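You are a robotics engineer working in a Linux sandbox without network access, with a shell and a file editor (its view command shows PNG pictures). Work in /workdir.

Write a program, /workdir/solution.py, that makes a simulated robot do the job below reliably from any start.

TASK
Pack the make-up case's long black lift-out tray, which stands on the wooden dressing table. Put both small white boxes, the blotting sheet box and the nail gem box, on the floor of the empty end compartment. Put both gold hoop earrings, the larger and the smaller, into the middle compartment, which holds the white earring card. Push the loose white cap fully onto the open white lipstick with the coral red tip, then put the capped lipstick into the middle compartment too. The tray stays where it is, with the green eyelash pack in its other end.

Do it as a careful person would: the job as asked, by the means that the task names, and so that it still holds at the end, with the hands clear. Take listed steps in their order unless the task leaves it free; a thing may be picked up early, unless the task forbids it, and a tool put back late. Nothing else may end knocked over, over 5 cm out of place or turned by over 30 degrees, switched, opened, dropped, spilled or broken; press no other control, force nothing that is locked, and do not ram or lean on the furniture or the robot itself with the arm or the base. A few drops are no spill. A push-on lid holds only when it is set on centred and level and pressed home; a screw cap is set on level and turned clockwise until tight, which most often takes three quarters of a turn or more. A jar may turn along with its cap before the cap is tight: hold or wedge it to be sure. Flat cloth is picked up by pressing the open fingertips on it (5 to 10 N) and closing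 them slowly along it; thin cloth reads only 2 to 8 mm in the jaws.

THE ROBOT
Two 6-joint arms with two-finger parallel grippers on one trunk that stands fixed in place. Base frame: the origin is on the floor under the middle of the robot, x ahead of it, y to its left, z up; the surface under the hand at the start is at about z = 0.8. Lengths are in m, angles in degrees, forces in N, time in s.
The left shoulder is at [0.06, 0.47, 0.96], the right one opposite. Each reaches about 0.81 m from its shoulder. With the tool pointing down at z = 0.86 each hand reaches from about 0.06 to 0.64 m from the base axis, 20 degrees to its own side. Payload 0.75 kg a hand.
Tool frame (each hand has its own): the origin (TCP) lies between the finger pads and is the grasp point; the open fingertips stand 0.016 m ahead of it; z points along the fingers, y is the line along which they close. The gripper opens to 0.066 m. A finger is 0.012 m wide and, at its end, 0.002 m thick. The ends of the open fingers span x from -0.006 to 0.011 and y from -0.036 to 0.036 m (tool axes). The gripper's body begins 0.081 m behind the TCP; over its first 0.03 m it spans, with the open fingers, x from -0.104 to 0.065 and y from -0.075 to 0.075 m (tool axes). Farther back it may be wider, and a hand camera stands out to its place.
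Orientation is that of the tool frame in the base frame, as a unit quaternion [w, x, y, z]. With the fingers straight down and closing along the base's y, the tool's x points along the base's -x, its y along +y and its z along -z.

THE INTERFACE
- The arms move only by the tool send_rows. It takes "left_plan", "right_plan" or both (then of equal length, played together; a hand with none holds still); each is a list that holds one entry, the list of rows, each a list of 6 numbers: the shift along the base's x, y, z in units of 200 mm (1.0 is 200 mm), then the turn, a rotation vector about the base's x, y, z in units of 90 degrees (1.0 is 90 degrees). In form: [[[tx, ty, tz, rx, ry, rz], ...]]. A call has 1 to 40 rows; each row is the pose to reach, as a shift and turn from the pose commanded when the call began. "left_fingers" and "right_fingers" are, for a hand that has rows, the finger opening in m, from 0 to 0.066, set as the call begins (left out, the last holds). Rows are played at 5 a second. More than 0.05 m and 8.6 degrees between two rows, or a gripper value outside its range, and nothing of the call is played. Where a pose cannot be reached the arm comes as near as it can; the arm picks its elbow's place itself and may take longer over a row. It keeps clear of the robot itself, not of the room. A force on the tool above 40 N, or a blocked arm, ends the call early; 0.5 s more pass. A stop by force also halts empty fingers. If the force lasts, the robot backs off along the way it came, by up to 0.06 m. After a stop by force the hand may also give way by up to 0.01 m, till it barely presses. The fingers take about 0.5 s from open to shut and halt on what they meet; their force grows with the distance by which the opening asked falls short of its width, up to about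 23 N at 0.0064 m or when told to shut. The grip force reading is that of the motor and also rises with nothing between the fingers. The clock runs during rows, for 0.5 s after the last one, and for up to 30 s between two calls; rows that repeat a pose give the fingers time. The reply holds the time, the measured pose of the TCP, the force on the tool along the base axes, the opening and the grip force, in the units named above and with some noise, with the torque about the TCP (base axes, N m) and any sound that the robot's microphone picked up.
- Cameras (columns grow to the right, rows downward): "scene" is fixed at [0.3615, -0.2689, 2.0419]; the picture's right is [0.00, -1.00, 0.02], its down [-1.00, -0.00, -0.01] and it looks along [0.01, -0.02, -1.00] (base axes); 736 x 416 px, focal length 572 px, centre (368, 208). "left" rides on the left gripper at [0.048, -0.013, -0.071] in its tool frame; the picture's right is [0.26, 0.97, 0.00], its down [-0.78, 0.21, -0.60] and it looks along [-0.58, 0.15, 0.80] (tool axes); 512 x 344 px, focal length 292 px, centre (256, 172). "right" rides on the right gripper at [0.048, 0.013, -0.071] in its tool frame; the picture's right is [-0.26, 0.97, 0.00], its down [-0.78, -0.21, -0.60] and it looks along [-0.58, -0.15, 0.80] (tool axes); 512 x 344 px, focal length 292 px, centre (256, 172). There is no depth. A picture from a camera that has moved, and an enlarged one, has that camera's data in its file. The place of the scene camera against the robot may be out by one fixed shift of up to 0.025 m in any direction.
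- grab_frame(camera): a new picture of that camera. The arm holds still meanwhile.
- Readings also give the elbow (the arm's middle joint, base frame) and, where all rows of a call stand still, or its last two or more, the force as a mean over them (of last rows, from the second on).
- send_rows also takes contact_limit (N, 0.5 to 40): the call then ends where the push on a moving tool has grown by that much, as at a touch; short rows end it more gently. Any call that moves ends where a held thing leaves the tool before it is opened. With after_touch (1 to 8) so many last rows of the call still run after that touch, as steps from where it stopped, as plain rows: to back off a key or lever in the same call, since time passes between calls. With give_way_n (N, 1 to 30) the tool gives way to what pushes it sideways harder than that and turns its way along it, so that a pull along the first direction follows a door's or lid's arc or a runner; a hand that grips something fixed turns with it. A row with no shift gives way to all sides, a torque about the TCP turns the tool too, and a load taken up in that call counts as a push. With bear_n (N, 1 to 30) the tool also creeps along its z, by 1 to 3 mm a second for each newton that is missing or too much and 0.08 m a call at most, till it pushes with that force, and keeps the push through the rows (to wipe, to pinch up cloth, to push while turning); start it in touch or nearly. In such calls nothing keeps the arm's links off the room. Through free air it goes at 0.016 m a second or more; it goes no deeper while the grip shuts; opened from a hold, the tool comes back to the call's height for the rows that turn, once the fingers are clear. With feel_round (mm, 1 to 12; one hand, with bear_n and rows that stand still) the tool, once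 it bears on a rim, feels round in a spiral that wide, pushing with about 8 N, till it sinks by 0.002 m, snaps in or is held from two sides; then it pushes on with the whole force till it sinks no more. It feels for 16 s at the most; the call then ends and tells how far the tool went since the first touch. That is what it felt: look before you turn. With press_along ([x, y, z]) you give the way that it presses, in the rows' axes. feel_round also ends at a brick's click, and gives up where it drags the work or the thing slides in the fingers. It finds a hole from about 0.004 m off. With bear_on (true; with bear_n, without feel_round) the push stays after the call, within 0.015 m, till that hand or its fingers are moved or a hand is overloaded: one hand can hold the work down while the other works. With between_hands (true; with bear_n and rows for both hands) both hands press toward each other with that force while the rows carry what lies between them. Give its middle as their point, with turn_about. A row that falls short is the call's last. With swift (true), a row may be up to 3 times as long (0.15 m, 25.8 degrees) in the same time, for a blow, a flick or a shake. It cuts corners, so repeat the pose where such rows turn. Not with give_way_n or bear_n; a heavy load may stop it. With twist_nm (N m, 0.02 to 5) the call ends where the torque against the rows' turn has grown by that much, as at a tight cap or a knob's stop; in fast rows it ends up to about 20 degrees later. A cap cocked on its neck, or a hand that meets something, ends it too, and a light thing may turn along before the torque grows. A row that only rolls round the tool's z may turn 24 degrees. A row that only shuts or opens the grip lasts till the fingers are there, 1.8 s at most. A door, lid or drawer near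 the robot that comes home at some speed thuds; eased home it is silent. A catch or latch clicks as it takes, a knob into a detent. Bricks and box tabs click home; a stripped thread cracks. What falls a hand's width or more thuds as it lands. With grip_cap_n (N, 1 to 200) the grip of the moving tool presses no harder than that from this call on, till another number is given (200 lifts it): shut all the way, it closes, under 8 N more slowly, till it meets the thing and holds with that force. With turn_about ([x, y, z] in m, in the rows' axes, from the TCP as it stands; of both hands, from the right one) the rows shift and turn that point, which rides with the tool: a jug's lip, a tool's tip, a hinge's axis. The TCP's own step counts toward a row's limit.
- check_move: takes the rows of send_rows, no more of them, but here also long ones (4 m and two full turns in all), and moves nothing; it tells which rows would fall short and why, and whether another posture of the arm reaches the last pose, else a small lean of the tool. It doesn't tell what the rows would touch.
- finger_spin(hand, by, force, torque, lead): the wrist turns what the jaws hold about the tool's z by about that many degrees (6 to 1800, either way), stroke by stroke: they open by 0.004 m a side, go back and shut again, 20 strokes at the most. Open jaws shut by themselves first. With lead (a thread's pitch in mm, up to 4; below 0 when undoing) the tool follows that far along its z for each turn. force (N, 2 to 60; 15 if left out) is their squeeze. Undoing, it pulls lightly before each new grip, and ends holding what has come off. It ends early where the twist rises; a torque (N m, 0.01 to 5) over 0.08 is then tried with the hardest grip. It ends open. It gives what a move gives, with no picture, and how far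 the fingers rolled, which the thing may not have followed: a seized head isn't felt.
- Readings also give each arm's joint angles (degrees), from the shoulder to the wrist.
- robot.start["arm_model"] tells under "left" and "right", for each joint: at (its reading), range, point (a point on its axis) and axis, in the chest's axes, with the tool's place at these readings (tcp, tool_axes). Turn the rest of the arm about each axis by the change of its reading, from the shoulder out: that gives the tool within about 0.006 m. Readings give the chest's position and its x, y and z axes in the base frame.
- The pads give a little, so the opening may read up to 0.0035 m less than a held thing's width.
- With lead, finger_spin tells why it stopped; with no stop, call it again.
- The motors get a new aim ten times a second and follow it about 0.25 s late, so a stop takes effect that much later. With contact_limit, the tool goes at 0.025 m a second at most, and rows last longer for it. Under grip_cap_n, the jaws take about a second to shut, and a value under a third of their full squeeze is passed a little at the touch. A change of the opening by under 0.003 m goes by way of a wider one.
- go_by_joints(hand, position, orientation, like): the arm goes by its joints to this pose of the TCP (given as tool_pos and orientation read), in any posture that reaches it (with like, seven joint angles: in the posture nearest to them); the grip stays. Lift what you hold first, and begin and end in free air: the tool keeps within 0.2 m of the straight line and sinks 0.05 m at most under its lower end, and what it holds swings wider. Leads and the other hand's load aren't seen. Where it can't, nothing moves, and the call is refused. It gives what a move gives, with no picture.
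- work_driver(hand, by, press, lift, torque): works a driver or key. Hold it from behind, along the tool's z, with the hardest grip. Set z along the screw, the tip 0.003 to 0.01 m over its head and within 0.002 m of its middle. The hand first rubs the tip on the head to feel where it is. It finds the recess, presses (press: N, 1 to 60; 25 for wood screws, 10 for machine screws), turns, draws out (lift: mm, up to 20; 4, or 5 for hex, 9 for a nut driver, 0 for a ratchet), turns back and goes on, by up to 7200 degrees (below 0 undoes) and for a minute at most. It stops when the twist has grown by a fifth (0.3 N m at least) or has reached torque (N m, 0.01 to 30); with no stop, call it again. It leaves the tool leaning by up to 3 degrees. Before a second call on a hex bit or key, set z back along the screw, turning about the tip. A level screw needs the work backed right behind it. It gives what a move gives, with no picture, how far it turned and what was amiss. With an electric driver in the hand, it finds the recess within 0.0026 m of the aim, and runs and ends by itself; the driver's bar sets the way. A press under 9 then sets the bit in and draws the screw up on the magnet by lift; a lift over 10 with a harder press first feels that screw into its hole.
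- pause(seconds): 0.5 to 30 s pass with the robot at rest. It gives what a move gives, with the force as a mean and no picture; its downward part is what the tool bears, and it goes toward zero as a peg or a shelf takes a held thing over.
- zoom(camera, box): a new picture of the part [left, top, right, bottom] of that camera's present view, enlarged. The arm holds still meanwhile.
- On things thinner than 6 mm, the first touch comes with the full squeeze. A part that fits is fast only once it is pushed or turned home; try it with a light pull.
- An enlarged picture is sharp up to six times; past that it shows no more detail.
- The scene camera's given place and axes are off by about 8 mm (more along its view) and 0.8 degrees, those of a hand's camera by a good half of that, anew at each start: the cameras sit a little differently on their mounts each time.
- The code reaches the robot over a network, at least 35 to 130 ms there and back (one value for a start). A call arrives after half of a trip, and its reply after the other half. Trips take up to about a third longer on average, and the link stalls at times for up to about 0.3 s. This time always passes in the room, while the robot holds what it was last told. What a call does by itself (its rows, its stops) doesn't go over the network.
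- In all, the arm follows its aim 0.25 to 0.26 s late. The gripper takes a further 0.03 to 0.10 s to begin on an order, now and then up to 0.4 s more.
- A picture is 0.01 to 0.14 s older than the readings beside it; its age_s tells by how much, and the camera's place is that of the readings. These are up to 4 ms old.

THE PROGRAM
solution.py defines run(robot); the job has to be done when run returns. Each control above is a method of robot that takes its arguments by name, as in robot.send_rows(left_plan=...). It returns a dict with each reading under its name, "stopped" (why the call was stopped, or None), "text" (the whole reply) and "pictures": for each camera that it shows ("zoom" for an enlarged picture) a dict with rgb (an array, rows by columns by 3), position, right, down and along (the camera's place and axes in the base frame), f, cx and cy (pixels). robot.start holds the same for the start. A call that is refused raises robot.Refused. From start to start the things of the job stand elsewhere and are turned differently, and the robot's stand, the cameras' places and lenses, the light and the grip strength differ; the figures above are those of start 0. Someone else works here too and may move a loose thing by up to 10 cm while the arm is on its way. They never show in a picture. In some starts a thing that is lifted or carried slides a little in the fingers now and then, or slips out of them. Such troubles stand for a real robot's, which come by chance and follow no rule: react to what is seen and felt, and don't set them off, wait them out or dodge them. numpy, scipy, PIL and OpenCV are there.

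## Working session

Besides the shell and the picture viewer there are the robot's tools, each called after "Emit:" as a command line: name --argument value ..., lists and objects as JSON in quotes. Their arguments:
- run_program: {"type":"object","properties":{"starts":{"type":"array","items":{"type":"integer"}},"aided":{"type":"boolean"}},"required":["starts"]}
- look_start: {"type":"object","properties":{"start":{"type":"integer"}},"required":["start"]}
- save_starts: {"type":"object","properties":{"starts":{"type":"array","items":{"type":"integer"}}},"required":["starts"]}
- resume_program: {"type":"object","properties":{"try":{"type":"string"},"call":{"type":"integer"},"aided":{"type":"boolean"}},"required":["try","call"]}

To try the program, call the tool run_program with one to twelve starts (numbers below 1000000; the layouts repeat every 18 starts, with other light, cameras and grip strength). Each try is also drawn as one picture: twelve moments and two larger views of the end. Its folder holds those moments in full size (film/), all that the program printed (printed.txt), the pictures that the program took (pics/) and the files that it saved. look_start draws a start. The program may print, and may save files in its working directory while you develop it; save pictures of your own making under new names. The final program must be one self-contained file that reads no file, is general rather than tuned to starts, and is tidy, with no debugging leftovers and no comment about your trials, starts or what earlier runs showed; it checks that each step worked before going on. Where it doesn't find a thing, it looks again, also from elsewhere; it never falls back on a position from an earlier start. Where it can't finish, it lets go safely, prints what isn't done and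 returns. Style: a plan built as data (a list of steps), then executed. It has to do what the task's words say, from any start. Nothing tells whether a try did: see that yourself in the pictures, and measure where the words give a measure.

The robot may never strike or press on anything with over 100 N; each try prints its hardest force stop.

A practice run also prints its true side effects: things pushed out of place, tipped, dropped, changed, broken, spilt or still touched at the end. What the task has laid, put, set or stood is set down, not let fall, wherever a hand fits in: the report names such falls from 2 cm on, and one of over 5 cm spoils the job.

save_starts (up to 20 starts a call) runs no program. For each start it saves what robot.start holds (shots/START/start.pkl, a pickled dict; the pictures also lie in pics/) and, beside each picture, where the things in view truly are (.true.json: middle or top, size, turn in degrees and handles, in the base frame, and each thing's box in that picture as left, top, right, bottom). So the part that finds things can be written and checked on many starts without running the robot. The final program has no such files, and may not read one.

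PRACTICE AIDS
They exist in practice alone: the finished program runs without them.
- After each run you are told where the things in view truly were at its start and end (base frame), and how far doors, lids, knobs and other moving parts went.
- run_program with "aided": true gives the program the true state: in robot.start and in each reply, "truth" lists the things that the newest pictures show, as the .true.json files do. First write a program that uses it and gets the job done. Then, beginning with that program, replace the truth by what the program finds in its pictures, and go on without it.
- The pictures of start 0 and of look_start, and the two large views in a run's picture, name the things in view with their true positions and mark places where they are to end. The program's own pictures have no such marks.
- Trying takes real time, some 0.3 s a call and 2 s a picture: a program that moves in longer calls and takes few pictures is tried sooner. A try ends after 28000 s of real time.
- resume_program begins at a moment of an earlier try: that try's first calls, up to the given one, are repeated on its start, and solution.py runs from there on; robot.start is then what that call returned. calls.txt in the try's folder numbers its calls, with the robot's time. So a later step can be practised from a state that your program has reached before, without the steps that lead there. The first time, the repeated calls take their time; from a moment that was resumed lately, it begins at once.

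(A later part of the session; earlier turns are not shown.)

```bash
cd /workdir/dev; cat p2_arm.py
```

```text
# ----------------------------------------------------------------------------- estimation

class Filter:
    """A Kalman filter whose state has named parts: arms, the scene camera and things.

    A measurement is a pose that was fitted with the prediction and its doubt as the prior.
    `predict` gives that prediction from the parts with the given names.
    """

    def __init__(self):
        self.parts, self.state, self.covariance = {}, np.zeros(0), np.zeros((0, 0))

    def __getitem__(self, name):
        return self.state[self.parts[name]]

    def restart(self, name, deviations, values=0.0):
        if name not in self.parts:
            self.parts[name] = len(self.state) + np.arange(len(deviations))
            self.state = np.pad(self.state, (0, len(deviations)))
            self.covariance = np.pad(self.covariance, (0, len(deviations)))
        part = self.parts[name]
        self.state[part], self.covariance[part], self.covariance[:, part] = values, 0, 0
        self.loosen(name, deviations)

    def loosen(self, name, deviations):
        self.covariance[self.parts[name], self.parts[name]] += np.square(deviations)

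    def slope(self, predict, names):
        """How the predicted pose moves, in its own axes, with each number of the state."""
        back, slope = inverse(predict()), np.zeros((6, len(self.state)))
        for index in np.concatenate([self.parts[name] for name in names]):
            self.state[index] += 1e-5
            slope[:, index] = untwist(back @ predict()) / 1e-5
            self.state[index] -= 1e-5
        return slope

    def doubt(self, predict, names, noise):
        slope = self.slope(predict, names)
        return slope @ self.covariance @ slope.T + noise

    def update(self, predict, names, noise, pose, covariance):
        before = self.state
        for _ in range(3):
            slope = self.slope(predict, names)
            gain = self.covariance @ slope.T @ inverse(slope @ self.covariance @ slope.T + noise)
            surprise = untwist(inverse(predict()) @ pose) + slope @ (self.state - before)
            self.state = before + gain @ surprise
        keep = np.eye(len(before)) - gain @ slope
        self.covariance = keep @ self.covariance @ keep.T + gain @ (noise + covariance) @ gain.T


# ----------------------------------------------------------------------------- moving

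class Arm:
    """One arm. Poses are true ones; postures are the joint angles as they are read.

    Its errors are an offset and a sag for each joint, a height, and its camera's shift and turn.
    Friction lets each joint trail its aim by up to its play; its slack is the share of that
    by which it trails now. The aims allow for it, and the play is learnt as joints turn back.
    """

    ERRORS = np.r_[np.full(6, 1.8 * DEG), np.full(6, 0.5 * DEG), 0.002,
                   np.full(3, 0.005), np.full(3, 0.5 * DEG)]
    PLAY = np.array([0.18, 0.1, 0.42, 0.25, 0.25, 0.18]) * DEG
    PLAY_BY_LOAD = np.array([0, 1.1, 0, 0, 0, 0]) * DEG
    SAG_BY_LOAD = np.array([0, 1.4, 0, 0, 0, 0]) * DEG
    STILL = np.array([0.02, 0.04, 0.04, 0.06, 0.06, 0.15]) * DEG
    STIFFNESS = np.array([43, 265, 280, 10, 37, 10])    # N m / rad
    ROW_UNITS = np.array([0.2, 0.2, 0.2, 90 * DEG, 90 * DEG, 90 * DEG])
    ROW_SHIFT, ROW_TURN = 0.047, 8.2 * DEG

    def __init__(self, robot, side, estimate):
        self.robot, self.side, self.estimate = robot, side, estimate
        estimate.restart(side, self.ERRORS)
        self.chain = Chain(robot.start["arm_model"][side], np.array(robot.start["chest position"]))
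        self.friction, self.slack = np.ones(6), np.zeros(6)
        self.read(robot.start)
        self.first_picture = robot.start["pictures"][side]
        self.given_mount = inverse(self.chain.pose(self.q)) @ camera_pose(self.first_picture)
        self.calibrated = False
        self.held, self.hold = None, None

    def read(self, reply):
        tool = shift(*reply[self.side + "_tool_pos"])
        tool[:3, :3] = Rotation.from_quat(np.roll(reply[self.side + "_orientation"], -1)).as_matrix()
        self.q = self.chain.joints(tool @ shift(*TIP))
        self.opening = reply[self.side + "_opening"]
        self.reply = reply

    def pose(self, q=None):
        q = self.q if q is None else q
        errors = self.estimate[self.side]
        bent = q + errors[:6] + errors[6:12] * self.chain.load(q)
        return shift(z=errors[12]) @ self.chain.pose(bent)

    def posture(self, pose):
        errors = self.estimate[self.side]
        q = self.chain.joints(shift(z=-errors[12]) @ pose) - errors[:6]
        return q - errors[6:12] * self.chain.load(q)

    def mount(self):
        """The camera's pose in the hand."""
        return self.given_mount @ twist(self.estimate[self.side][13:])

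    def send(self, rows, **options):
        options[self.side + "_plan"] = [(np.array(rows) / self.ROW_UNITS).tolist()]
        self.read(self.robot.send_rows(**options))

    def set_fingers(self, opening):
        before = self.q
        self.send(np.zeros((1, 6)), **{self.side + "_fingers": float(opening)})
        self.slack = np.clip(self.slack - (self.q - before) / self.play(before), -1, 1)

    def play(self, q):
        return self.friction * (self.PLAY + self.PLAY_BY_LOAD * np.abs(self.chain.load(q)))

    def aim(self, q, slack):
        return q + slack * self.play(q) - self.SAG_BY_LOAD * self.chain.load(q)

    def stations(self, postures):
        """The postures without their slightest changes, each with the slack that it leaves."""
        stations = [(self.q, self.slack)]
        for posture in postures:
            q, slack = stations[-1]
            moving = np.abs(posture - q) > self.STILL
            stations.append((np.where(moving, posture, q),
                             np.where(moving, np.sign(posture - q), slack)))
        return stations

    def paced(self, motions, pace):
        """Rows along the motions that begin and end gently."""
        motions = np.r_[np.zeros((1, 6)), motions]
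        steps = np.diff(motions, axis=0)
        lengths = np.maximum(norm(steps[:, :3]) / self.ROW_SHIFT, norm(steps[:, 3:]) / self.ROW_TURN)
        way = np.r_[0, np.cumsum(lengths + 1e-9)]
        shares = np.r_[0.5, np.ones(max(0, int(np.ceil(way[-1] / pace - 1.25)))), 0.5, 0.25]
        marks = np.cumsum(shares) / shares.sum() * way[-1]
        return np.stack([np.interp(marks, way, column) for column in motions.T], -1)

    def learn_play(self, before, q, slack):
        pushed, short = q != before, (q - self.q) / self.play(q)
        if np.abs(q - before).max() < 5 * DEG:
            turned_back = pushed & (self.slack * slack < 0)
            self.friction = np.clip(self.friction * (1 + 0.15 * turned_back * short * slack), 0.7, 1.7)
            stuck = pushed & ((self.q - before) * slack < 0.3 * np.abs(q - before))
            slack = np.where(pushed, np.where(stuck, 0.85, 1) * slack, np.clip(slack + short, -1, 1))
        self.slack = slack

    def follow(self, postures, pace=1.0, **options):
        """Move through the postures. Gives the reason if the robot stopped on the way."""
        while len(postures):
            before, stations = self.q, self.stations(postures)
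            tools = self.chain.pose(np.array([self.aim(*s) for s in stations])) @ shift(*-TIP)
            motions = difference(tools[0], tools[1:])
            count = max(1, np.logical_and.accumulate(norm(motions[:, 3:]) < 150 * DEG).sum())
            while len(rows := self.paced(motions[:count], pace)) > 40:
                count, pace = (count * 3 // 4, pace) if count > 1 else (1, pace * 1.3)
            self.send(rows, **options)
            if self.reply["stopped"]:
                self.slack = np.zeros(6)
                return self.reply["stopped"]
            self.learn_play(before, *stations[count])
            postures = postures[count:]
        return None

    def line(self, start, end, spacing=0.02):
        """Postures that lead the fingertips straight from one posture to another."""
        ends = place_of(self.chain.pose(np.array([start, end])))
        count = 1 + int(max(norm(ends[1] - ends[0]) / spacing, np.abs(end - start).max() / 0.15))
        poses = self.chain.pose(np.linspace(start, end, count + 1)[1:])
        poses[:, :3, 3] = np.linspace(*ends, count + 1)[1:]
        return self.chain.joints(poses)

    def slide(self, pose, pace=0.5, **options):
        """Go straight to a pose nearby. Gives the reason if the robot stopped on the way."""
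        postures = self.line(self.q, self.posture(pose), 0.005)
        if np.abs(np.diff(np.r_[[self.q], postures], axis=0)).max() > 0.5:
            raise Trouble("the wrist would have to swing round")
        return self.follow(postures, pace, **options)

    def lower(self, pose):
        """Feel the way down to a pose. Gives the height by which the hand fell short."""
        self.slide(pose, 0.3, contact_limit=12)
        return self.pose()[2, 3] - pose[2, 3]

    def press(self, force):
        """Push straight down with about this force in N, and ease off again."""
        rises = (self.chain.pose(self.q + 1e-4 * np.eye(6)) - self.chain.pose(self.q))[:, 2, 3] / 1e-4
        shares = np.interp(np.arange(15), [0, 5, 10, 14], [0, 1, 1, 0])
        aims = self.q - np.outer(shares, force * rises / self.STIFFNESS)
        tools = self.chain.pose(aims) @ shift(*-TIP)
        self.send(difference(tools[0], tools[1:]))

    def settle(self, pose, within=0.001, height_within=0.002, rounds=5):
        """Correct the hand's miss of a pose till it is small, with as few joints as will do."""
        for _ in range(rounds):
            miss = difference(self.pose(), pose)
            if abs(miss[2]) > height_within or norm(miss[:2]) > 0.003 or norm(miss[3:]) > 1.2 * DEG:
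                reason = self.slide(pose)
            elif norm(miss[:2]) > within:
                wrist = np.eye(6)[3:5]
                slopes = place_of(self.chain.pose(self.q + 1e-4 * wrist) - self.chain.pose(self.q))
                turns = np.linalg.lstsq(slopes[:, :2].T / 1e-4, miss[:2], rcond=0.2)[0]
                reason = self.follow([self.q + 0.9 * turns @ wrist])
            else:
                return
            if reason:
                raise Trouble(reason)

    def retreats(self, q):
        """Postures with the hand drawn up, back and aside from a posture."""
        pose, waist = self.chain.pose(q), shift(*self.chain.shoulder)
        reach = place_of(pose)[:2] - self.chain.shoulder[:2]
        back = -np.outer([0, 0.07, 0.15, 0.25], reach / norm(reach))
        rise = max(0.0, TABLE + 0.14 - pose[2, 3])
        swings = waist @ turn(2, np.array([0, -14, 14]) * DEG) @ inverse(waist)
        postures = self.chain.joints(products(swings, shift(*back.T, rise), pose))
        return [q] + list(postures[self.chain.allows(postures)])

    def route(self, goal, blocks, cargo):
        """The shortest of many ways to a posture that keeps clear of the blocks."""
        @functools.cache
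        def leg(start, end):
            postures = self.line(np.array(start), np.array(end))
            smooth = np.abs(np.diff(np.r_[[start], postures], axis=0)).max() < 0.4
            free = room(self.chain, postures, self.opening, blocks, cargo).min()
            return postures, free if smooth else -np.inf

        wanted = min(1, room(self.chain, np.array([self.q, goal]), self.opening, blocks, cargo).min())
        ways = [np.array([self.q, first, last, goal])
                for first in self.retreats(self.q) for last in self.retreats(goal)]
        best, most = None, min(0.3, wanted - 0.1)
        for way in sorted(ways, key=lambda way: norm(np.diff(way, axis=0)).sum()):
            legs = [leg(tuple(a), tuple(b)) for a, b in zip(way, way[1:]) if (a != b).any()]
            free = min(free for _, free in legs)
            if free > most:
                best, most = np.concatenate([postures for postures, _ in legs]), free
            if most > wanted - 0.05:
                break
        if best is None:
            raise Trouble("there is no free way for the arm")
        return best

    def travel(self, pose, blocks):
        cargo = transform(self.hold, self.held.shape.vertices) if self.held else None
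        if reason := self.follow(self.route(self.posture(pose), blocks, cargo)):
            raise Trouble(reason)


def camera_pose(data):
    """The pose that is given with a picture."""
    pose = shift(*data["position"])
    axes = np.stack([data["right"], data["down"], data["along"]], 1)
    pose[:3, :3] = Rotation.from_matrix(axes).as_matrix()
    return pose


def shot(robot, camera, box=None):
    """The data of a new picture, or of the enlarged part of one."""
    if box is None:
        return robot.grab_frame(camera=camera)["pictures"][camera]
    return robot.zoom(camera=camera, box=[int(round(edge)) for edge in box])["pictures"]["zoom"]
```

```bash
cd /workdir/dev; cat p3_see.py
```

```text
# ----------------------------------------------------------------------------- shapes

def rectangle(size, z, count=1):
    """Points round a rectangle, `count` on each side."""
    corners = np.array([[1, 1], [-1, 1], [-1, -1], [1, -1], [1, 1]]) * np.array(size[:2]) / 2
    points = np.concatenate([np.linspace(a, b, count, endpoint=False)
                             for a, b in zip(corners, corners[1:])])
    return np.c_[points, np.full(len(points), z)]


def circle(radius, z, count=32):
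    angles = np.arange(count) * 2 * np.pi / count
    return np.c_[radius * np.cos(angles), radius * np.sin(angles), np.full(count, z)]


def lathe(*profile):
    """The vertices of a round body from its radii and heights."""
    return np.concatenate([circle(radius, z) for radius, z in profile])


def across_rectangle(size, z, gap, count):
    """Pairs of points just inside and just outside a rectangle."""
    middles = rectangle(size, z, 2 * count)[1::2]
    outward = np.where(np.isclose(np.abs(middles), np.r_[size[:2], np.inf] / 2), np.sign(middles), 0)
    return np.stack([middles - gap * outward, middles + gap * outward], 1)


# A colour holds weights for the logarithms of red, green and blue. Their sum is at least one
# higher on the thing than beside it, whatever the light and the camera's cast.
DARK = np.array([0, -0.5, -2.0])
BLACK = np.array([-2.0, -0.5, 0])
BRIGHT = np.array([0, 0, 6.0])
PALE = np.array([-4.0, 0, 6.0])
GOLD = np.array([2.0, 2.0, -4.0])
CORAL = np.array([4.0, -4.0, 0])
PINK = np.array([4.0, -8.0, 4.0])


@dataclass(eq=False)
class Shape:
    """How a thing looks. Its origin is the middle of its foot.

    In each row of the probes the first point has the colour and the others lack it. The solids
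    are convex, each with its colour, and the later ones hide the earlier ones. The step and the
    yaws are those of a search. The slop is how far the outline may be from the solids', and the
    glare is the share of it that shiny metal loses.
    """
    colour: np.ndarray
    probes: np.ndarray
    solids: list
    step: float
    yaws: np.ndarray = field(default_factory=lambda: np.zeros(1))
    slop: float = 0.0002
    glare: float = 0.0

    @property
    def vertices(self):
        return np.concatenate([vertices for vertices, _ in self.solids])

    @property
    def size(self):
        return np.abs(self.vertices).max(0) * [2, 2, 1]

    def held_at(self, pose):
        """How it looks at a pose in a hand, whose shadow leaves only a white thing's outline."""
        solids = [solid for solid in self.solids if solid[1] is not BRIGHT]
        return replace(self, solids=[(transform(pose, vertices), colour) for vertices, colour in solids])


def finger_body(opening, side, lengths):
    """A finger's four edges as the hand camera sees them, at these lengths from its end."""
    end = np.array([[-0.0047, 0.0016], [-0.0047, 0], [0.0053, 0], [0.0053, 0.0016]])
    growth = np.array([[-0.34, 0.42], [-0.34, 0.08], [0.2, 0.08], [0.2, 0.42]])
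    return np.concatenate([np.c_[(end + d * growth + [0, opening / 2]) * [1, side], np.full(4, 0.0005 - d)]
                           for d in lengths])


def fingers_shape(opening):
    pairs = []
    for side, gap in itertools.product((1, -1), (0.0015, 0.004, 0.008)):
        for length, corner, outward in [(0.001, 1, [0, -side, 1]), (0.001, 2, [0, -side, 1])] + [
                (d, *way) for d in (0.001, 0.008, 0.02) for way in ((1, [-1, 0, 0]), (2, [0, -side, 0]))]:
            ring = finger_body(opening, side, [length])
            pairs += [(ring[corner] + depth * (ring.mean(0) - ring[corner]),
                       ring[corner] + gap * np.array(outward)) for depth in (0.2, 1)]
    solids = [(finger_body(opening, side, [0, 0.03]), BLACK) for side in (1, -1)]
    return Shape(BLACK, np.array(pairs), solids, 0.003)


HALF_TURN = np.arange(18) * 10 * DEG
TRAY_SHAPE = Shape(
    DARK, np.concatenate([across_rectangle(TRAY_INNER, TRAY_HEIGHT, gap, 5)
                          for gap in (0.003, 0.007, 0.014)]),
    [(rectangle(TRAY_INNER, TRAY_HEIGHT - TRIM_HEIGHT / 3, 12), DARK)],
    0.01, np.arange(36) * 5 * DEG, slop=0.0015)
CARD_SHAPE = Shape(
    BRIGHT / 3, np.concatenate([across_rectangle(CARD, CARD[2], gap, 4) for gap in (0.002, 0.005)]),
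    [(rectangle(CARD, CARD[2], 3), BRIGHT / 3)], 0.003, HALF_TURN)
BOX_SHAPE = Shape(
    BRIGHT / 2, across_rectangle(BOX, BOX[2], 0.004, 4),
    [(np.r_[rectangle(BOX, 0), rectangle(BOX, BOX[2])], PALE), (rectangle(BOX, BOX[2]), BRIGHT)],
    0.004, HALF_TURN)
HOOP_SHAPE = Shape(
    GOLD, np.stack([circle(HOOP_RADIUS + gap, HOOP_WIRE / 2, 24) for gap in (0, -0.0045, 0.0045)], 1),
    [(circle(HOOP_RADIUS + side * HOOP_WIRE / 2, HOOP_WIRE / 2), 1.3 * side * GOLD) for side in (1, -1)],
    0.0018, slop=0.001, glare=0.25)
CAP_SHAPE = Shape(
    BRIGHT / 2, np.stack([circle(CAP_RADIUS + gap, CAP_HEIGHT, 16) for gap in (-0.003, 0.003)], 1),
    [(lathe((CAP_RADIUS, 0), (CAP_RADIUS, CAP_HEIGHT)), PALE), (circle(CAP_RADIUS, CAP_HEIGHT), BRIGHT)],
    0.002)
LIPSTICK_SHAPE = Shape(
    CORAL, np.stack([circle(radius, 0.056, 12) for radius in (0.0025, 0.011)], 1),
    [(lathe((SLEEVE_RADIUS, BASE_HEIGHT), (SLEEVE_RADIUS, SLEEVE_TOP)), GOLD),
     (lathe((BULLET_RADIUS, SLEEVE_TOP), (BULLET_RADIUS, BULLET_SHOULDER), (0.002, BULLET_TOP)), CORAL)],
    0.002, glare=0.1)
CAPPED_SHAPE = Shape(
    CAP_SHAPE.colour, CAP_SHAPE.probes + [0, 0, BASE_HEIGHT],
    [(lathe((BASE_RADIUS, 0), (CAP_RADIUS, CAPPED_HEIGHT)), PALE), (circle(CAP_RADIUS, CAPPED_HEIGHT), BRIGHT)],
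    0.002, slop=0.0004)


# ----------------------------------------------------------------------------- pictures

@dataclass
class Sighting:
    """A fitted pose, with the shares of the outline that were in view and that matched."""
    pose: np.ndarray
    covariance: np.ndarray
    in_view: float
    matched: float

    @property
    def quality(self):
        return self.matched * min(1.0, self.in_view / 0.5)


class Picture:
    """A picture in which shapes are sought.

    `locate` gives its camera's pose as now known, and the doubt is that of the camera's height.
    """

    random = np.random.default_rng(0)

    def __init__(self, camera, data, locate, doubt=0.015):
        self.camera, self.locate, self.doubt = camera, locate, doubt
        self.rgb = cv2.GaussianBlur(data["rgb"].astype(np.float32), (0, 0), 0.6)
        self.focal, self.centre = data["f"], np.array([data["cx"], data["cy"]]) - 0.5
        self.size = np.array(self.rgb.shape[1::-1])
        self.hidden = np.zeros(self.rgb.shape[:2], np.uint8)
        self.blocks = []

    def pixels(self, points):
        """Where points in the camera's frame appear."""
        return self.centre + self.focal * points[..., :2] / np.maximum(points[..., 2:], 1e-3)

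    def seen_from(self, poses):
        return inverse(self.locate()) @ poses

    def hide(self, pose, vertices):
        """Ignore what lies behind a convex body."""
        points = transform(self.seen_from(pose), vertices)
        hull = cv2.convexHull(self.pixels(points[points[:, 2] > 0.005]).round().astype(np.int32))
        cv2.fillConvexPoly(self.hidden, hull, 1)
        cv2.polylines(self.hidden, [hull], True, 1, int(self.focal / 45))

    def sample(self, image, pixels):
        """The image's values at the pixels; not a number where nothing is seen."""
        image = image.astype(np.float32)
        image[self.hidden > 0] = np.nan
        where = np.clip(pixels, -9, 9999).astype(np.float32).reshape(len(pixels), -1, 2)
        values = cv2.remap(image, where, None, cv2.INTER_LINEAR, borderValue=(np.nan,) * 4)
        return values.reshape(pixels.shape[:-1] + image.shape[2:])

    def tint(self, colour):
        return np.log(self.rgb + 10) @ colour

    def shows(self, points, cameras=None):
        """Whether points are in plain view, from this camera's pose or from each of others."""
        cameras = self.locate()[None] if cameras is None else cameras
        shown = self.sample(self.hidden, self.pixels(transform(inverse(cameras), points))) == 0
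        for block in self.blocks:
            shown &= ~block.cuts(place_of(cameras)[:, None], points)
        return shown

    def scores(self, shape, poses):
        """For each pose, the share of the shape's probes that see what they should."""
        tint, probes, scores = self.tint(shape.colour), shape.probes.astype(np.float32), []
        for batch in np.array_split(self.seen_from(poses).astype(np.float32), 1 + len(poses) // 4000):
            pixels = self.pixels(transform(batch, probes.reshape(-1, 3)))
            values = self.sample(tint, pixels).reshape(len(batch), *probes.shape[:2])
            contrast = np.nan_to_num(values[..., 0] - values[..., 1:].max(-1))
            scores.append(np.clip(contrast, -0.3, 1).mean(1))
        return np.concatenate(scores)

    def scan(self, shape, low, high, z=TABLE, count=4):
        """The likeliest upright poses of a shape between two corners, well apart."""
        x, y = grid(*(np.arange(a, b, shape.step) for a, b in zip(low, high)))
        middle = np.c_[x, y, np.full(len(x), z + shape.probes[..., 2].mean())]
        pixels = self.pixels(transform(inverse(self.locate()), middle))
        keep = np.all(np.abs(pixels - self.size / 2) < self.size / 2, -1)
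        if not keep.any():
            return []
        places = shift(x[keep], y[keep], z)
        scores = np.array([self.scores(shape, places @ turn(2, yaw)) for yaw in shape.yaws])
        yaws, scores, poses = shape.yaws[scores.argmax(0)], scores.max(0), []
        while len(poses) < count and scores.max() > 0.15:
            best = scores.argmax()
            poses.append(places[best] @ turn(2, yaws[best]))
            scores[norm(place_of(places) - place_of(places[best])) < 6 * shape.step] = 0
        return poses

    def home_in(self, shape, pose, spread):
        """The pose that suits the probes best; the spread's columns are its likely errors."""
        best = np.zeros((1, spread.shape[1]))
        for scale, kept in ((1.4, 20), (0.6, 10), (0.3, 5), (0.15, 2), (0.07, 1)):
            steps = scale * self.random.standard_normal((1500 // len(best), *best.shape))
            tries = np.concatenate([best, *(best + steps)])
            scores = self.scores(shape, pose @ twist(tries @ spread.T))
            best = tries[np.argsort(0.004 * norm(tries) ** 2 - scores)[:kept]]
        return best[0]

    def outline(self, shape, pose):
        """Points on the shape's outline, with their outward normals in the picture and colours."""
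        parts, local = [], self.seen_from(pose)
        for vertices, colour in shape.solids:
            vertices = vertices[transform(local, vertices)[:, 2] > 0.02]
            if len(vertices) < 3:
                continue
            corners = self.pixels(transform(local, vertices)).astype(np.float32)
            order = cv2.convexHull(corners, returnPoints=False)[:, 0]
            corners, loop = corners[order], vertices[np.r_[order, order[0]]]
            normals = (np.roll(corners, -1, 0) - corners)[:, ::-1] * [1, -1]
            normals /= norm(normals)[:, None] + 1e-9
            for index, (points, *rest) in enumerate(parts):
                offsets = self.pixels(transform(local, points))[:, None] - corners
                clear = (offsets * normals).sum(-1).max(-1) > 1.5
                parts[index] = [column[clear] for column in (points, *rest)]
            way = np.r_[0, np.cumsum(norm(np.diff(loop, axis=0)))]
            marks = np.arange(shape.step / 4, way[-1], shape.step / 2)
            points = np.stack([np.interp(marks, way, column) for column in loop.T], -1)
            parts.append([points, normals[np.searchsorted(way, marks) - 1],
                          np.tile(colour, (len(points), 1))])
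        return [np.concatenate(column) for column in zip(*parts)] or [np.zeros((0, n)) for n in (3, 2, 3)]

    def edges(self, pixels, normals, colours, reach):
        """The best edge along each normal, whether it could be looked for, and whether it is there."""
        steps = np.arange(-int(2 * reach) - 5, int(2 * reach) + 6) / 2
        profiles = self.sample(self.rgb, pixels[:, None] + steps[:, None] * normals[:, None])
        in_view = ~np.isnan(profiles[:, np.abs(steps) <= 2]).any((1, 2))
        tints = (np.log(profiles + 10) * colours[:, None]).sum(-1)
        drops = np.nan_to_num(tints[:, 2:-8] - tints[:, 8:-2])
        best = (np.tanh(drops / 3) * (1 - 0.4 * (steps[5:-5] / reach) ** 2)).argmax(1)
        rows, near = np.arange(len(best))[:, None], best[:, None] + np.arange(1, 9)
        steepness = np.nan_to_num(norm(np.diff(profiles, axis=1))[rows, near]) ** 3 + 1e-9
        offsets = ((steps[near] + 0.25) * steepness).sum(1) / steepness.sum(1)
        return pixels + offsets[:, None] * normals, in_view, in_view & (drops[rows[:, 0], best] > 0.6)

    def fit(self, shape, pose, spread, guess=None):
        """Fit the shape's outline to the picture's edges, with the pose and spread as the prior."""
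        size, local = spread.shape[1], self.seen_from(pose)
        x = np.zeros(size) if guess is None else guess
        nudges = np.r_[np.zeros((1, size)), 1e-3 * np.eye(size)]
        step = shape.step * self.focal / norm(place_of(local))
        for reach in np.maximum(step * np.array([1.3, 0.7, 0.3]), [3, 2.5, 2]):
            now = pose @ twist(spread @ x)
            points, normals, colours = self.outline(shape, now)
            if not len(points):
                return Sighting(now, spread @ spread.T, 0.0, 0.0)
            pixels = self.pixels(transform(self.seen_from(now), points))
            edges, in_view, found = self.edges(pixels, normals, colours, reach)
            for block in self.blocks:
                in_view &= ~block.cuts(place_of(self.locate()), transform(now, points))
            for _ in range(4):
                moved = self.pixels(transform(local @ twist((x + nudges) @ spread.T), points))
                misses = ((moved - edges) * normals).sum(-1)
                slopes = (misses[1:] - misses[0]) / 1e-3
                weights = (found & in_view) / (1 + (3 * misses[0] / reach) ** 2)
                stiffness = (slopes * weights) @ slopes.T + np.eye(size)
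                x = x - np.linalg.solve(stiffness, (slopes * weights) @ misses[0] + x)
        matched = found & in_view & (np.abs(misses[0]) < max(1.0, 0.6 * reach))
        return Sighting(pose @ twist(spread @ x), spread @ inverse(stiffness) @ spread.T,
                        in_view.mean(), matched.sum() / max(1, in_view.sum()) / (1 - shape.glare))

    def track(self, shape, pose, spread):
        """Find a shape that is known to be near a pose."""
        return self.fit(shape, pose, spread, self.home_in(shape, pose, spread))

    def find(self, shape, low, high, z=TABLE):
        """Sightings of an upright shape between two corners, the best first."""
        aside, tilt = 2 * shape.step + self.doubt, 2 * self.doubt
        spread = np.diag([aside, aside, self.doubt, tilt, tilt, 0.2 * (len(shape.yaws) > 1)])
        sightings = [self.fit(shape, pose, spread) for pose in self.scan(shape, low, high, z)]
        return sorted(sightings, key=lambda sighting: -sighting.quality)

    def find_case(self):
        """The middle of the case whose silhouette best covers what is pink, and how well it does."""
        pixels = np.stack(grid(*(np.arange(2, size, 4) for size in self.size)), -1)
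        tint = self.sample(cv2.GaussianBlur(self.tint(PINK), (0, 0), 1.5), pixels)
        pink = np.nan_to_num(np.clip(2 * (tint - np.nanmedian(tint) - 0.6), -1, 1))
        camera = self.locate()
        ends = transform(camera, np.c_[(pixels - self.centre) / self.focal, np.ones(len(pixels))] * 3)

        def middle(x, y, yaw):
            return shift(x, y, TABLE + CASE[2] / 2) @ turn(2, yaw)

        def covered(values):
            return pink[Block(middle(*values), CASE - CASE_FRAME, 0).cuts(place_of(camera), ends)]

        best = differential_evolution(lambda values: -covered(values).sum(),
                                      [(0.55, 0.9), (-0.7, 0.7), (-0.3, 0.3)],
                                      popsize=10, tol=0.002, polish=False, seed=self.random)
        return middle(*best.x), np.mean(covered(best.x))
```

```bash
cd /workdir/dev; cat p4_world.py
```

```text
# ----------------------------------------------------------------------------- things

class Thing:
    """A thing that stands upright. Once seen, its place and yaw are a part of the estimate."""

    def __init__(self, name, shape, estimate):
        self.name, self.shape, self.estimate = name, shape, estimate
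        self.foot = None

    @property
    def known(self):
        return self.foot is not None

    def pose(self):
        x, y, yaw = self.estimate[self.name]
        return shift(x, y, self.foot) @ turn(2, yaw)

    def place(self):
        return place_of(self.pose())

    def block(self, berth):
        size = self.shape.size
        return Block(self.pose() @ shift(z=size[2] / 2), size, berth)

    def assume(self, pose, doubt):
        """Take it to stand at this pose, give or take a length."""
        self.foot = pose[2, 3]
        self.estimate.restart(self.name, self.deviations(doubt), [*pose[:2, 3], yaw_of(pose)])

    def loosen(self, doubt):
        self.estimate.loosen(self.name, self.deviations(doubt))

    def deviations(self, doubt):
        return [doubt, doubt, min(doubt / self.shape.size[0], 0.2) * (len(self.shape.yaws) > 1)]

    def observe(self, picture, least=0.55, guess=None):
        """Find it near its place and learn from that. Tells whether it is there."""
        def predict():
            return picture.seen_from(self.pose())

        names, slop, width = (picture.camera, self.name), self.shape.slop, self.shape.size[1]
        to_eye = np.r_[place_of(inverse(predict())), 0, 0, 0] * 2 * slop / width
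        noise = np.diag(np.repeat([slop, slop / width], 3) ** 2) + np.outer(to_eye, to_eye)
        spread = np.linalg.cholesky(self.estimate.doubt(predict, names, noise))
        if guess is None:
            sighting = picture.track(self.shape, self.pose(), spread)
        else:
            start = np.linalg.solve(spread, untwist(inverse(self.pose()) @ guess))
            sighting = picture.fit(self.shape, self.pose(), spread, start)
        if sighting.quality > least:
            self.estimate.update(predict, names, noise, picture.seen_from(sighting.pose),
                                 sighting.covariance)
        return sighting.quality > least

    def adopt(self, picture, sighting, foot):
        """Take it to be what was sighted, wherever it was before."""
        self.assume(shift(*sighting.pose[:2, 3], foot) @ turn(2, yaw_of(sighting.pose)), 0.06)
        self.observe(picture, 0.3, sighting.pose)


def tray_walls(tray, berth=0.008):
    """The four walls and the two dividers."""
    (length, width), wall = TRAY_OUTER, (TRAY_OUTER[1] - TRAY_INNER[1]) / 2
    walls = [(0, (width - wall) / 2, length, wall), ((length - wall) / 2, 0, wall, width),
             (COMPARTMENT_PITCH / 2, 0, wall, width)]
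    return [Block(tray @ shift(side * x, side * y, TRAY_HEIGHT / 2), np.r_[size, TRAY_HEIGHT], berth)
            for x, y, *size in walls for side in (1, -1)]


# ----------------------------------------------------------------------------- looking

PLATFORM = Block(shift(-0.05, 0, 0.7), np.array([0.5, 1.2, 0.27]), 0.02)
CLUTTER = Block(shift(0.6, 0, TABLE), np.array([0.8, 3, 0.156]), 0.015)
TABLE_CORNERS = np.array([[0.24, -0.95], [0.74, 0.95]])
SCENE_ERRORS = np.r_[0.015, 0.015, 0.02, np.full(3, 0.8 * DEG)]
LEANS = np.array([-24, -12, 0, 12, 24]) * DEG


def views(place, distances, leans=LEANS):
    """Poses of a hand whose camera sees a place between the fingers and beyond them."""
    distances = np.asarray(distances)
    return products(shift(*place), YAWS, turn(0, leans[::2]), DOWN @ turn(1, leans),
                    shift(0.4 * distances - 0.008, 0, -distances))


class Workplace:
    """What is known of the table, and the looking that keeps it up to date."""

    def __init__(self, robot):
        self.robot, self.estimate = robot, Filter()
        self.estimate.restart("scene", SCENE_ERRORS)
        self.arms = [Arm(robot, side, self.estimate) for side in ("left", "right")]
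        self.tray = Thing("tray", TRAY_SHAPE, self.estimate)
        self.card = Thing("earring card", CARD_SHAPE, self.estimate)
        self.things = {name: Thing(name, shape, self.estimate) for name, shape in [
            ("first box", BOX_SHAPE), ("second box", BOX_SHAPE), ("first hoop", HOOP_SHAPE),
            ("second hoop", HOOP_SHAPE), ("cap", CAP_SHAPE), ("lipstick", LIPSTICK_SHAPE)]}
        self.overview, self.tiles, self.case = None, [], None
        self.parked, self.surveyed = set(), False

    def furniture(self):
        return [PLATFORM] + ([Block(self.case, CASE, 0.035)] if self.case is not None else [])

    def obstacles(self, *but):
        """All that a hand has to keep clear of near the table, but for these things."""
        things = [thing for thing in self.things.values()
                  if thing.known and thing not in but and thing.shape.size[2] > 0.01]
        return (self.furniture() + tray_walls(self.tray.pose())
                + [thing.block(0.008 if thing.shape is BOX_SHAPE else 0.02) for thing in things])

    def travel(self, arm, pose):
        """Move an arm above the things on the table, with the other one out of the way."""
        for other in self.arms:
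            if other is not arm:
                self.park(other)
        self.parked.discard(arm)
        self.surveyed = False
        arm.travel(pose, self.furniture() + [CLUTTER])

    def park(self, arm):
        if arm not in self.parked:
            if self.case is None and arm.pose()[0, 3] > 0.25:
                arm.slide(shift(0.25 - arm.pose()[0, 3]) @ arm.pose(), 1.0)
            side = np.sign(arm.chain.shoulder[1])
            arm.travel(shift(0.085, side * 0.2, 1.03) @ turn(2, -side * 60 * DEG) @ DOWN,
                       self.furniture() + [CLUTTER])
            self.parked.add(arm)

    def scene_picture(self, box=None):
        data = shot(self.robot, "scene", box)
        return Picture("scene", data, lambda: camera_pose(data) @ twist(self.estimate["scene"]))

    def hand_picture(self, arm, data, q=None):
        """A hand's picture in which the fingers and what is hidden are ignored."""
        q = arm.q if q is None else q
        picture = Picture(arm.side, data, lambda: arm.pose(q) @ arm.mount(),
                          0.002 if arm.calibrated else 0.015)
        for side in (1, -1):
            picture.hide(arm.pose(q), finger_body(arm.opening, side, [0, 0.06]))
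        picture.blocks = self.furniture()[1:]
        if self.tray.known:
            picture.blocks += tray_walls(self.tray.pose() @ shift(z=-TRIM_HEIGHT / 2))
        return picture

    def look(self, arm, closely_at=None):
        """A picture past what a hand holds; enlarged round a place, if one is given."""
        box = None
        if closely_at is not None:
            view = self.hand_picture(arm, arm.first_picture)
            middle = view.pixels(transform(inverse(view.locate()), np.array([closely_at])))[0]
            corner = np.clip(middle - view.size / 4, 0, view.size / 2)
            box = np.r_[corner, corner + view.size / 2]
        picture = self.hand_picture(arm, shot(self.robot, arm.side, box))
        if arm.held:
            picture.hide(arm.pose() @ arm.hold, arm.held.shape.vertices)
        return picture

    def view_costs(self, arm, poses, points, shun=()):
        """How poorly each pose suits for seeing the points afresh."""
        costs = strain(arm.chain, poses, OPEN, self.furniture() + [CLUTTER])
        usable = np.isfinite(costs)
        if usable.any():
            q, view = arm.chain.joints(poses[usable]), self.hand_picture(arm, arm.first_picture)
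            hidden = 1 - view.shows(points, poses[usable] @ arm.mount()).mean(1)
            novelty = np.min([norm((q - other) * [1.5, 1.5, 1.5, 1, 1, 0.4]) for other in shun]
                             or [0], 0)
            costs[usable] = 0.4 * costs[usable] + 6 * hidden + 0.2 * np.abs(q - arm.q).max(1) - novelty
        return costs

    def go_and_see(self, arms, poses, points, shun=()):
        """Bring the best of these hands to its best pose for seeing the points. Gives its arm."""
        costs = np.array([self.view_costs(arm, poses, points, shun) for arm in arms])
        which, best = np.unravel_index(costs.argmin(), costs.shape)
        if np.isinf(costs[which, best]):
            raise Trouble("no hand can get there to look")
        arm = arms[which]
        if self.tray.known and len(arms) > 1:
            self.calibrate(arm)
        self.travel(arm, poses[best])
        return arm

    def survey(self):
        """Take the scene camera's pictures with the arms out of the way."""
        if not self.surveyed:
            for arm in self.arms:
                self.park(arm)
            self.overview = self.scene_picture()
            size = self.overview.size
            self.tiles = [self.scene_picture(np.r_[corner, corner + size * 9 / 16])
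                          for corner in np.stack(grid([0, 7 / 16], [0, 7 / 16]), -1) * size]
            self.surveyed = True
            self.place_case()

    def place_case(self):
        self.case, covered = self.overview.find_case()
        if covered < 0.2:
            self.surveyed = False
            raise Trouble("the make-up case, which the arms must avoid, can't be made out")
        for picture in [self.overview] + self.tiles:
            picture.blocks = self.furniture()[1:]

    def find_tray(self):
        """Find the tray, and which way round it stands."""
        self.survey()
        picture, shun = self.overview, []
        for y in (0, -0.3, 0.3, -0.5, 0.5, None):
            sightings = picture.find(TRAY_SHAPE, *TABLE_CORNERS)
            if sightings and sightings[0].quality > 0.55:
                break
            if y is None:
                raise Trouble("the tray can't be found")
            place = np.array([0.36, y, TABLE])
            picture = self.look(self.go_and_see(self.arms, views(place, [0.25]), place[None]))
        sighting = sightings[0]
        ends = sighting.pose @ turn(2, [0, np.pi])
        floor = np.stack(grid(COMPARTMENT_PITCH + np.linspace(-0.035, 0.035, 8),
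                              np.linspace(-0.055, 0.055, 12), [0.02]), -1)
        tints = picture.sample(picture.tint(PINK), picture.pixels(transform(picture.seen_from(ends), floor)))
        sighting.pose = ends[np.argmin(np.nan_to_num(np.nanmean(tints, 1), nan=np.nanmedian(tints) - 0.3))]
        self.tray.adopt(picture, sighting, TABLE)

    def calibrate(self, arm):
        """Learn an arm's errors from the earring card, seen from all sides, and from its fingers."""
        if arm.calibrated:
            return
        shots, seen = [], 0
        while seen < 8:
            if len(shots) == 16:
                raise Trouble("the earring card isn't seen well enough to calibrate on")
            target = self.card.pose() if seen else self.tray.pose() @ shift(z=FLOOR - TABLE)
            poses = views(place_of(target), [0.12, 0.17] if seen else [0.19, 0.23])
            points = transform(target, rectangle(CARD, 0.002, 2) * [1.2, 1.2, 1])
            self.go_and_see([arm], poses, points, [q for _, q in shots])
            shots.append((shot(self.robot, arm.side), arm.q))
            picture = self.hand_picture(arm, *shots[-1])
            seen += (self.card.known and self.card.observe(picture, 0.75)
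                     or seen < 2 and self.spot(self.card, picture, self.tray.place(), 0.08, 0.8))
        self.calibrate_fingers(arm, [data for data, _ in shots])
        arm.calibrated = True
        for data, q in shots:
            self.tray.observe(self.hand_picture(arm, data, q), 0.65)
        self.place_case()

    def calibrate_fingers(self, arm, shots):
        """Fit the fingers to the brightest of many pictures, in which only they stay dark."""
        def predict():
            return inverse(arm.mount())

        brightest = dict(shots[0], rgb=np.max([data["rgb"] for data in shots], 0))
        picture = Picture(arm.side, brightest, arm.mount)
        noise = np.diag(np.repeat([0.0001, 0.1 * DEG], 3) ** 2)
        spread = np.linalg.cholesky(self.estimate.doubt(predict, [arm.side], noise))
        for widening in (1, 1.5, 2, 3):
            sighting = picture.track(fingers_shape(arm.opening), np.eye(4), widening * spread)
            if sighting.matched > 0.6:
                self.estimate.update(predict, [arm.side], noise, picture.seen_from(sighting.pose),
                                     sighting.covariance)
                return
        raise Trouble("the fingers can't be made out")

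    def ground(self, place):
        """The height of the table or of the tray's floor at a place."""
        inside = self.tray.block(0).distance(np.r_[place[:2], FLOOR]) < 0
        return FLOOR if inside else TABLE

    def sightings(self, thing, pictures, low, high, foot=TABLE):
        """Pictures and their sightings of what looks like the thing and isn't another, best first."""
        taken = [other.place() for other in self.things.values()
                 if other.known and other is not thing and other.shape is thing.shape]
        found = [(picture, sighting) for picture in pictures
                 for sighting in picture.find(thing.shape, low, high, foot)
                 if all(norm(place_of(sighting.pose) - place) > 0.012 for place in taken)]
        return sorted(found, key=lambda pair: -pair[1].quality)

    def spot(self, thing, picture, place, reach, least=0.6):
        """Seek a thing afresh in one picture, the nearer to a place the better."""
        found = self.sightings(thing, [picture], place[:2] - reach, place[:2] + reach, self.ground(place))
        found = [sighting for _, sighting in found if sighting.quality > least]
        if found:
            best = max(found, key=lambda one: one.quality - 3 * norm(place_of(one.pose) - place))
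            thing.adopt(picture, best, self.ground(place_of(best.pose)))
        return bool(found)

    def leads(self, thing):
        """Places where a thing may be, the likeliest first."""
        if thing.known:
            yield from [thing.place()] * 2
        if thing.known or not self.tiles:
            self.survey()
        tried = []
        for _, sighting in self.sightings(thing, self.tiles, *TABLE_CORNERS):
            place = np.r_[sighting.pose[:2, 3], TABLE]
            if sighting.quality > 0.35 and len(tried) < 4 and all(norm(place - p) > 0.04 for p in tried):
                tried.append(place)
                yield place
        cells = np.stack(grid(*(np.arange(*ends, 0.03) for ends in TABLE_CORNERS.T), [TABLE]), -1)
        away = norm(cells - (thing.place() if thing.known else self.tray.place()))
        cells = cells[np.argsort(away - 0.5 * ~self.overview.shows(cells)[0])]
        reach = np.min([norm(cells - arm.chain.shoulder) for arm in self.arms], 0)
        cells = cells[(reach < 0.7) & (self.furniture()[1].distance(cells) > 0.03)
                      & (self.tray.block(0).distance(cells) > 0.02)]
        for _ in range(16):
            if len(cells):
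                yield cells[0]
                cells = cells[norm(cells - cells[0]) > 0.11]

    def search(self, thing):
        """Look with the hands' cameras till the thing is found."""
        shun, arms = [], [arm for arm in self.arms if arm.held] or self.arms
        for place in self.leads(thing):
            try:
                arm = self.go_and_see(arms, views(place, [0.12, 0.16]), place + circle(0.04, 0.01, 8), shun)
            except Trouble:
                continue
            shun.append(arm.q)
            if self.spot(thing, self.look(arm), place, 0.14):
                return
        raise Trouble(f"the {thing.name} can't be found")
```

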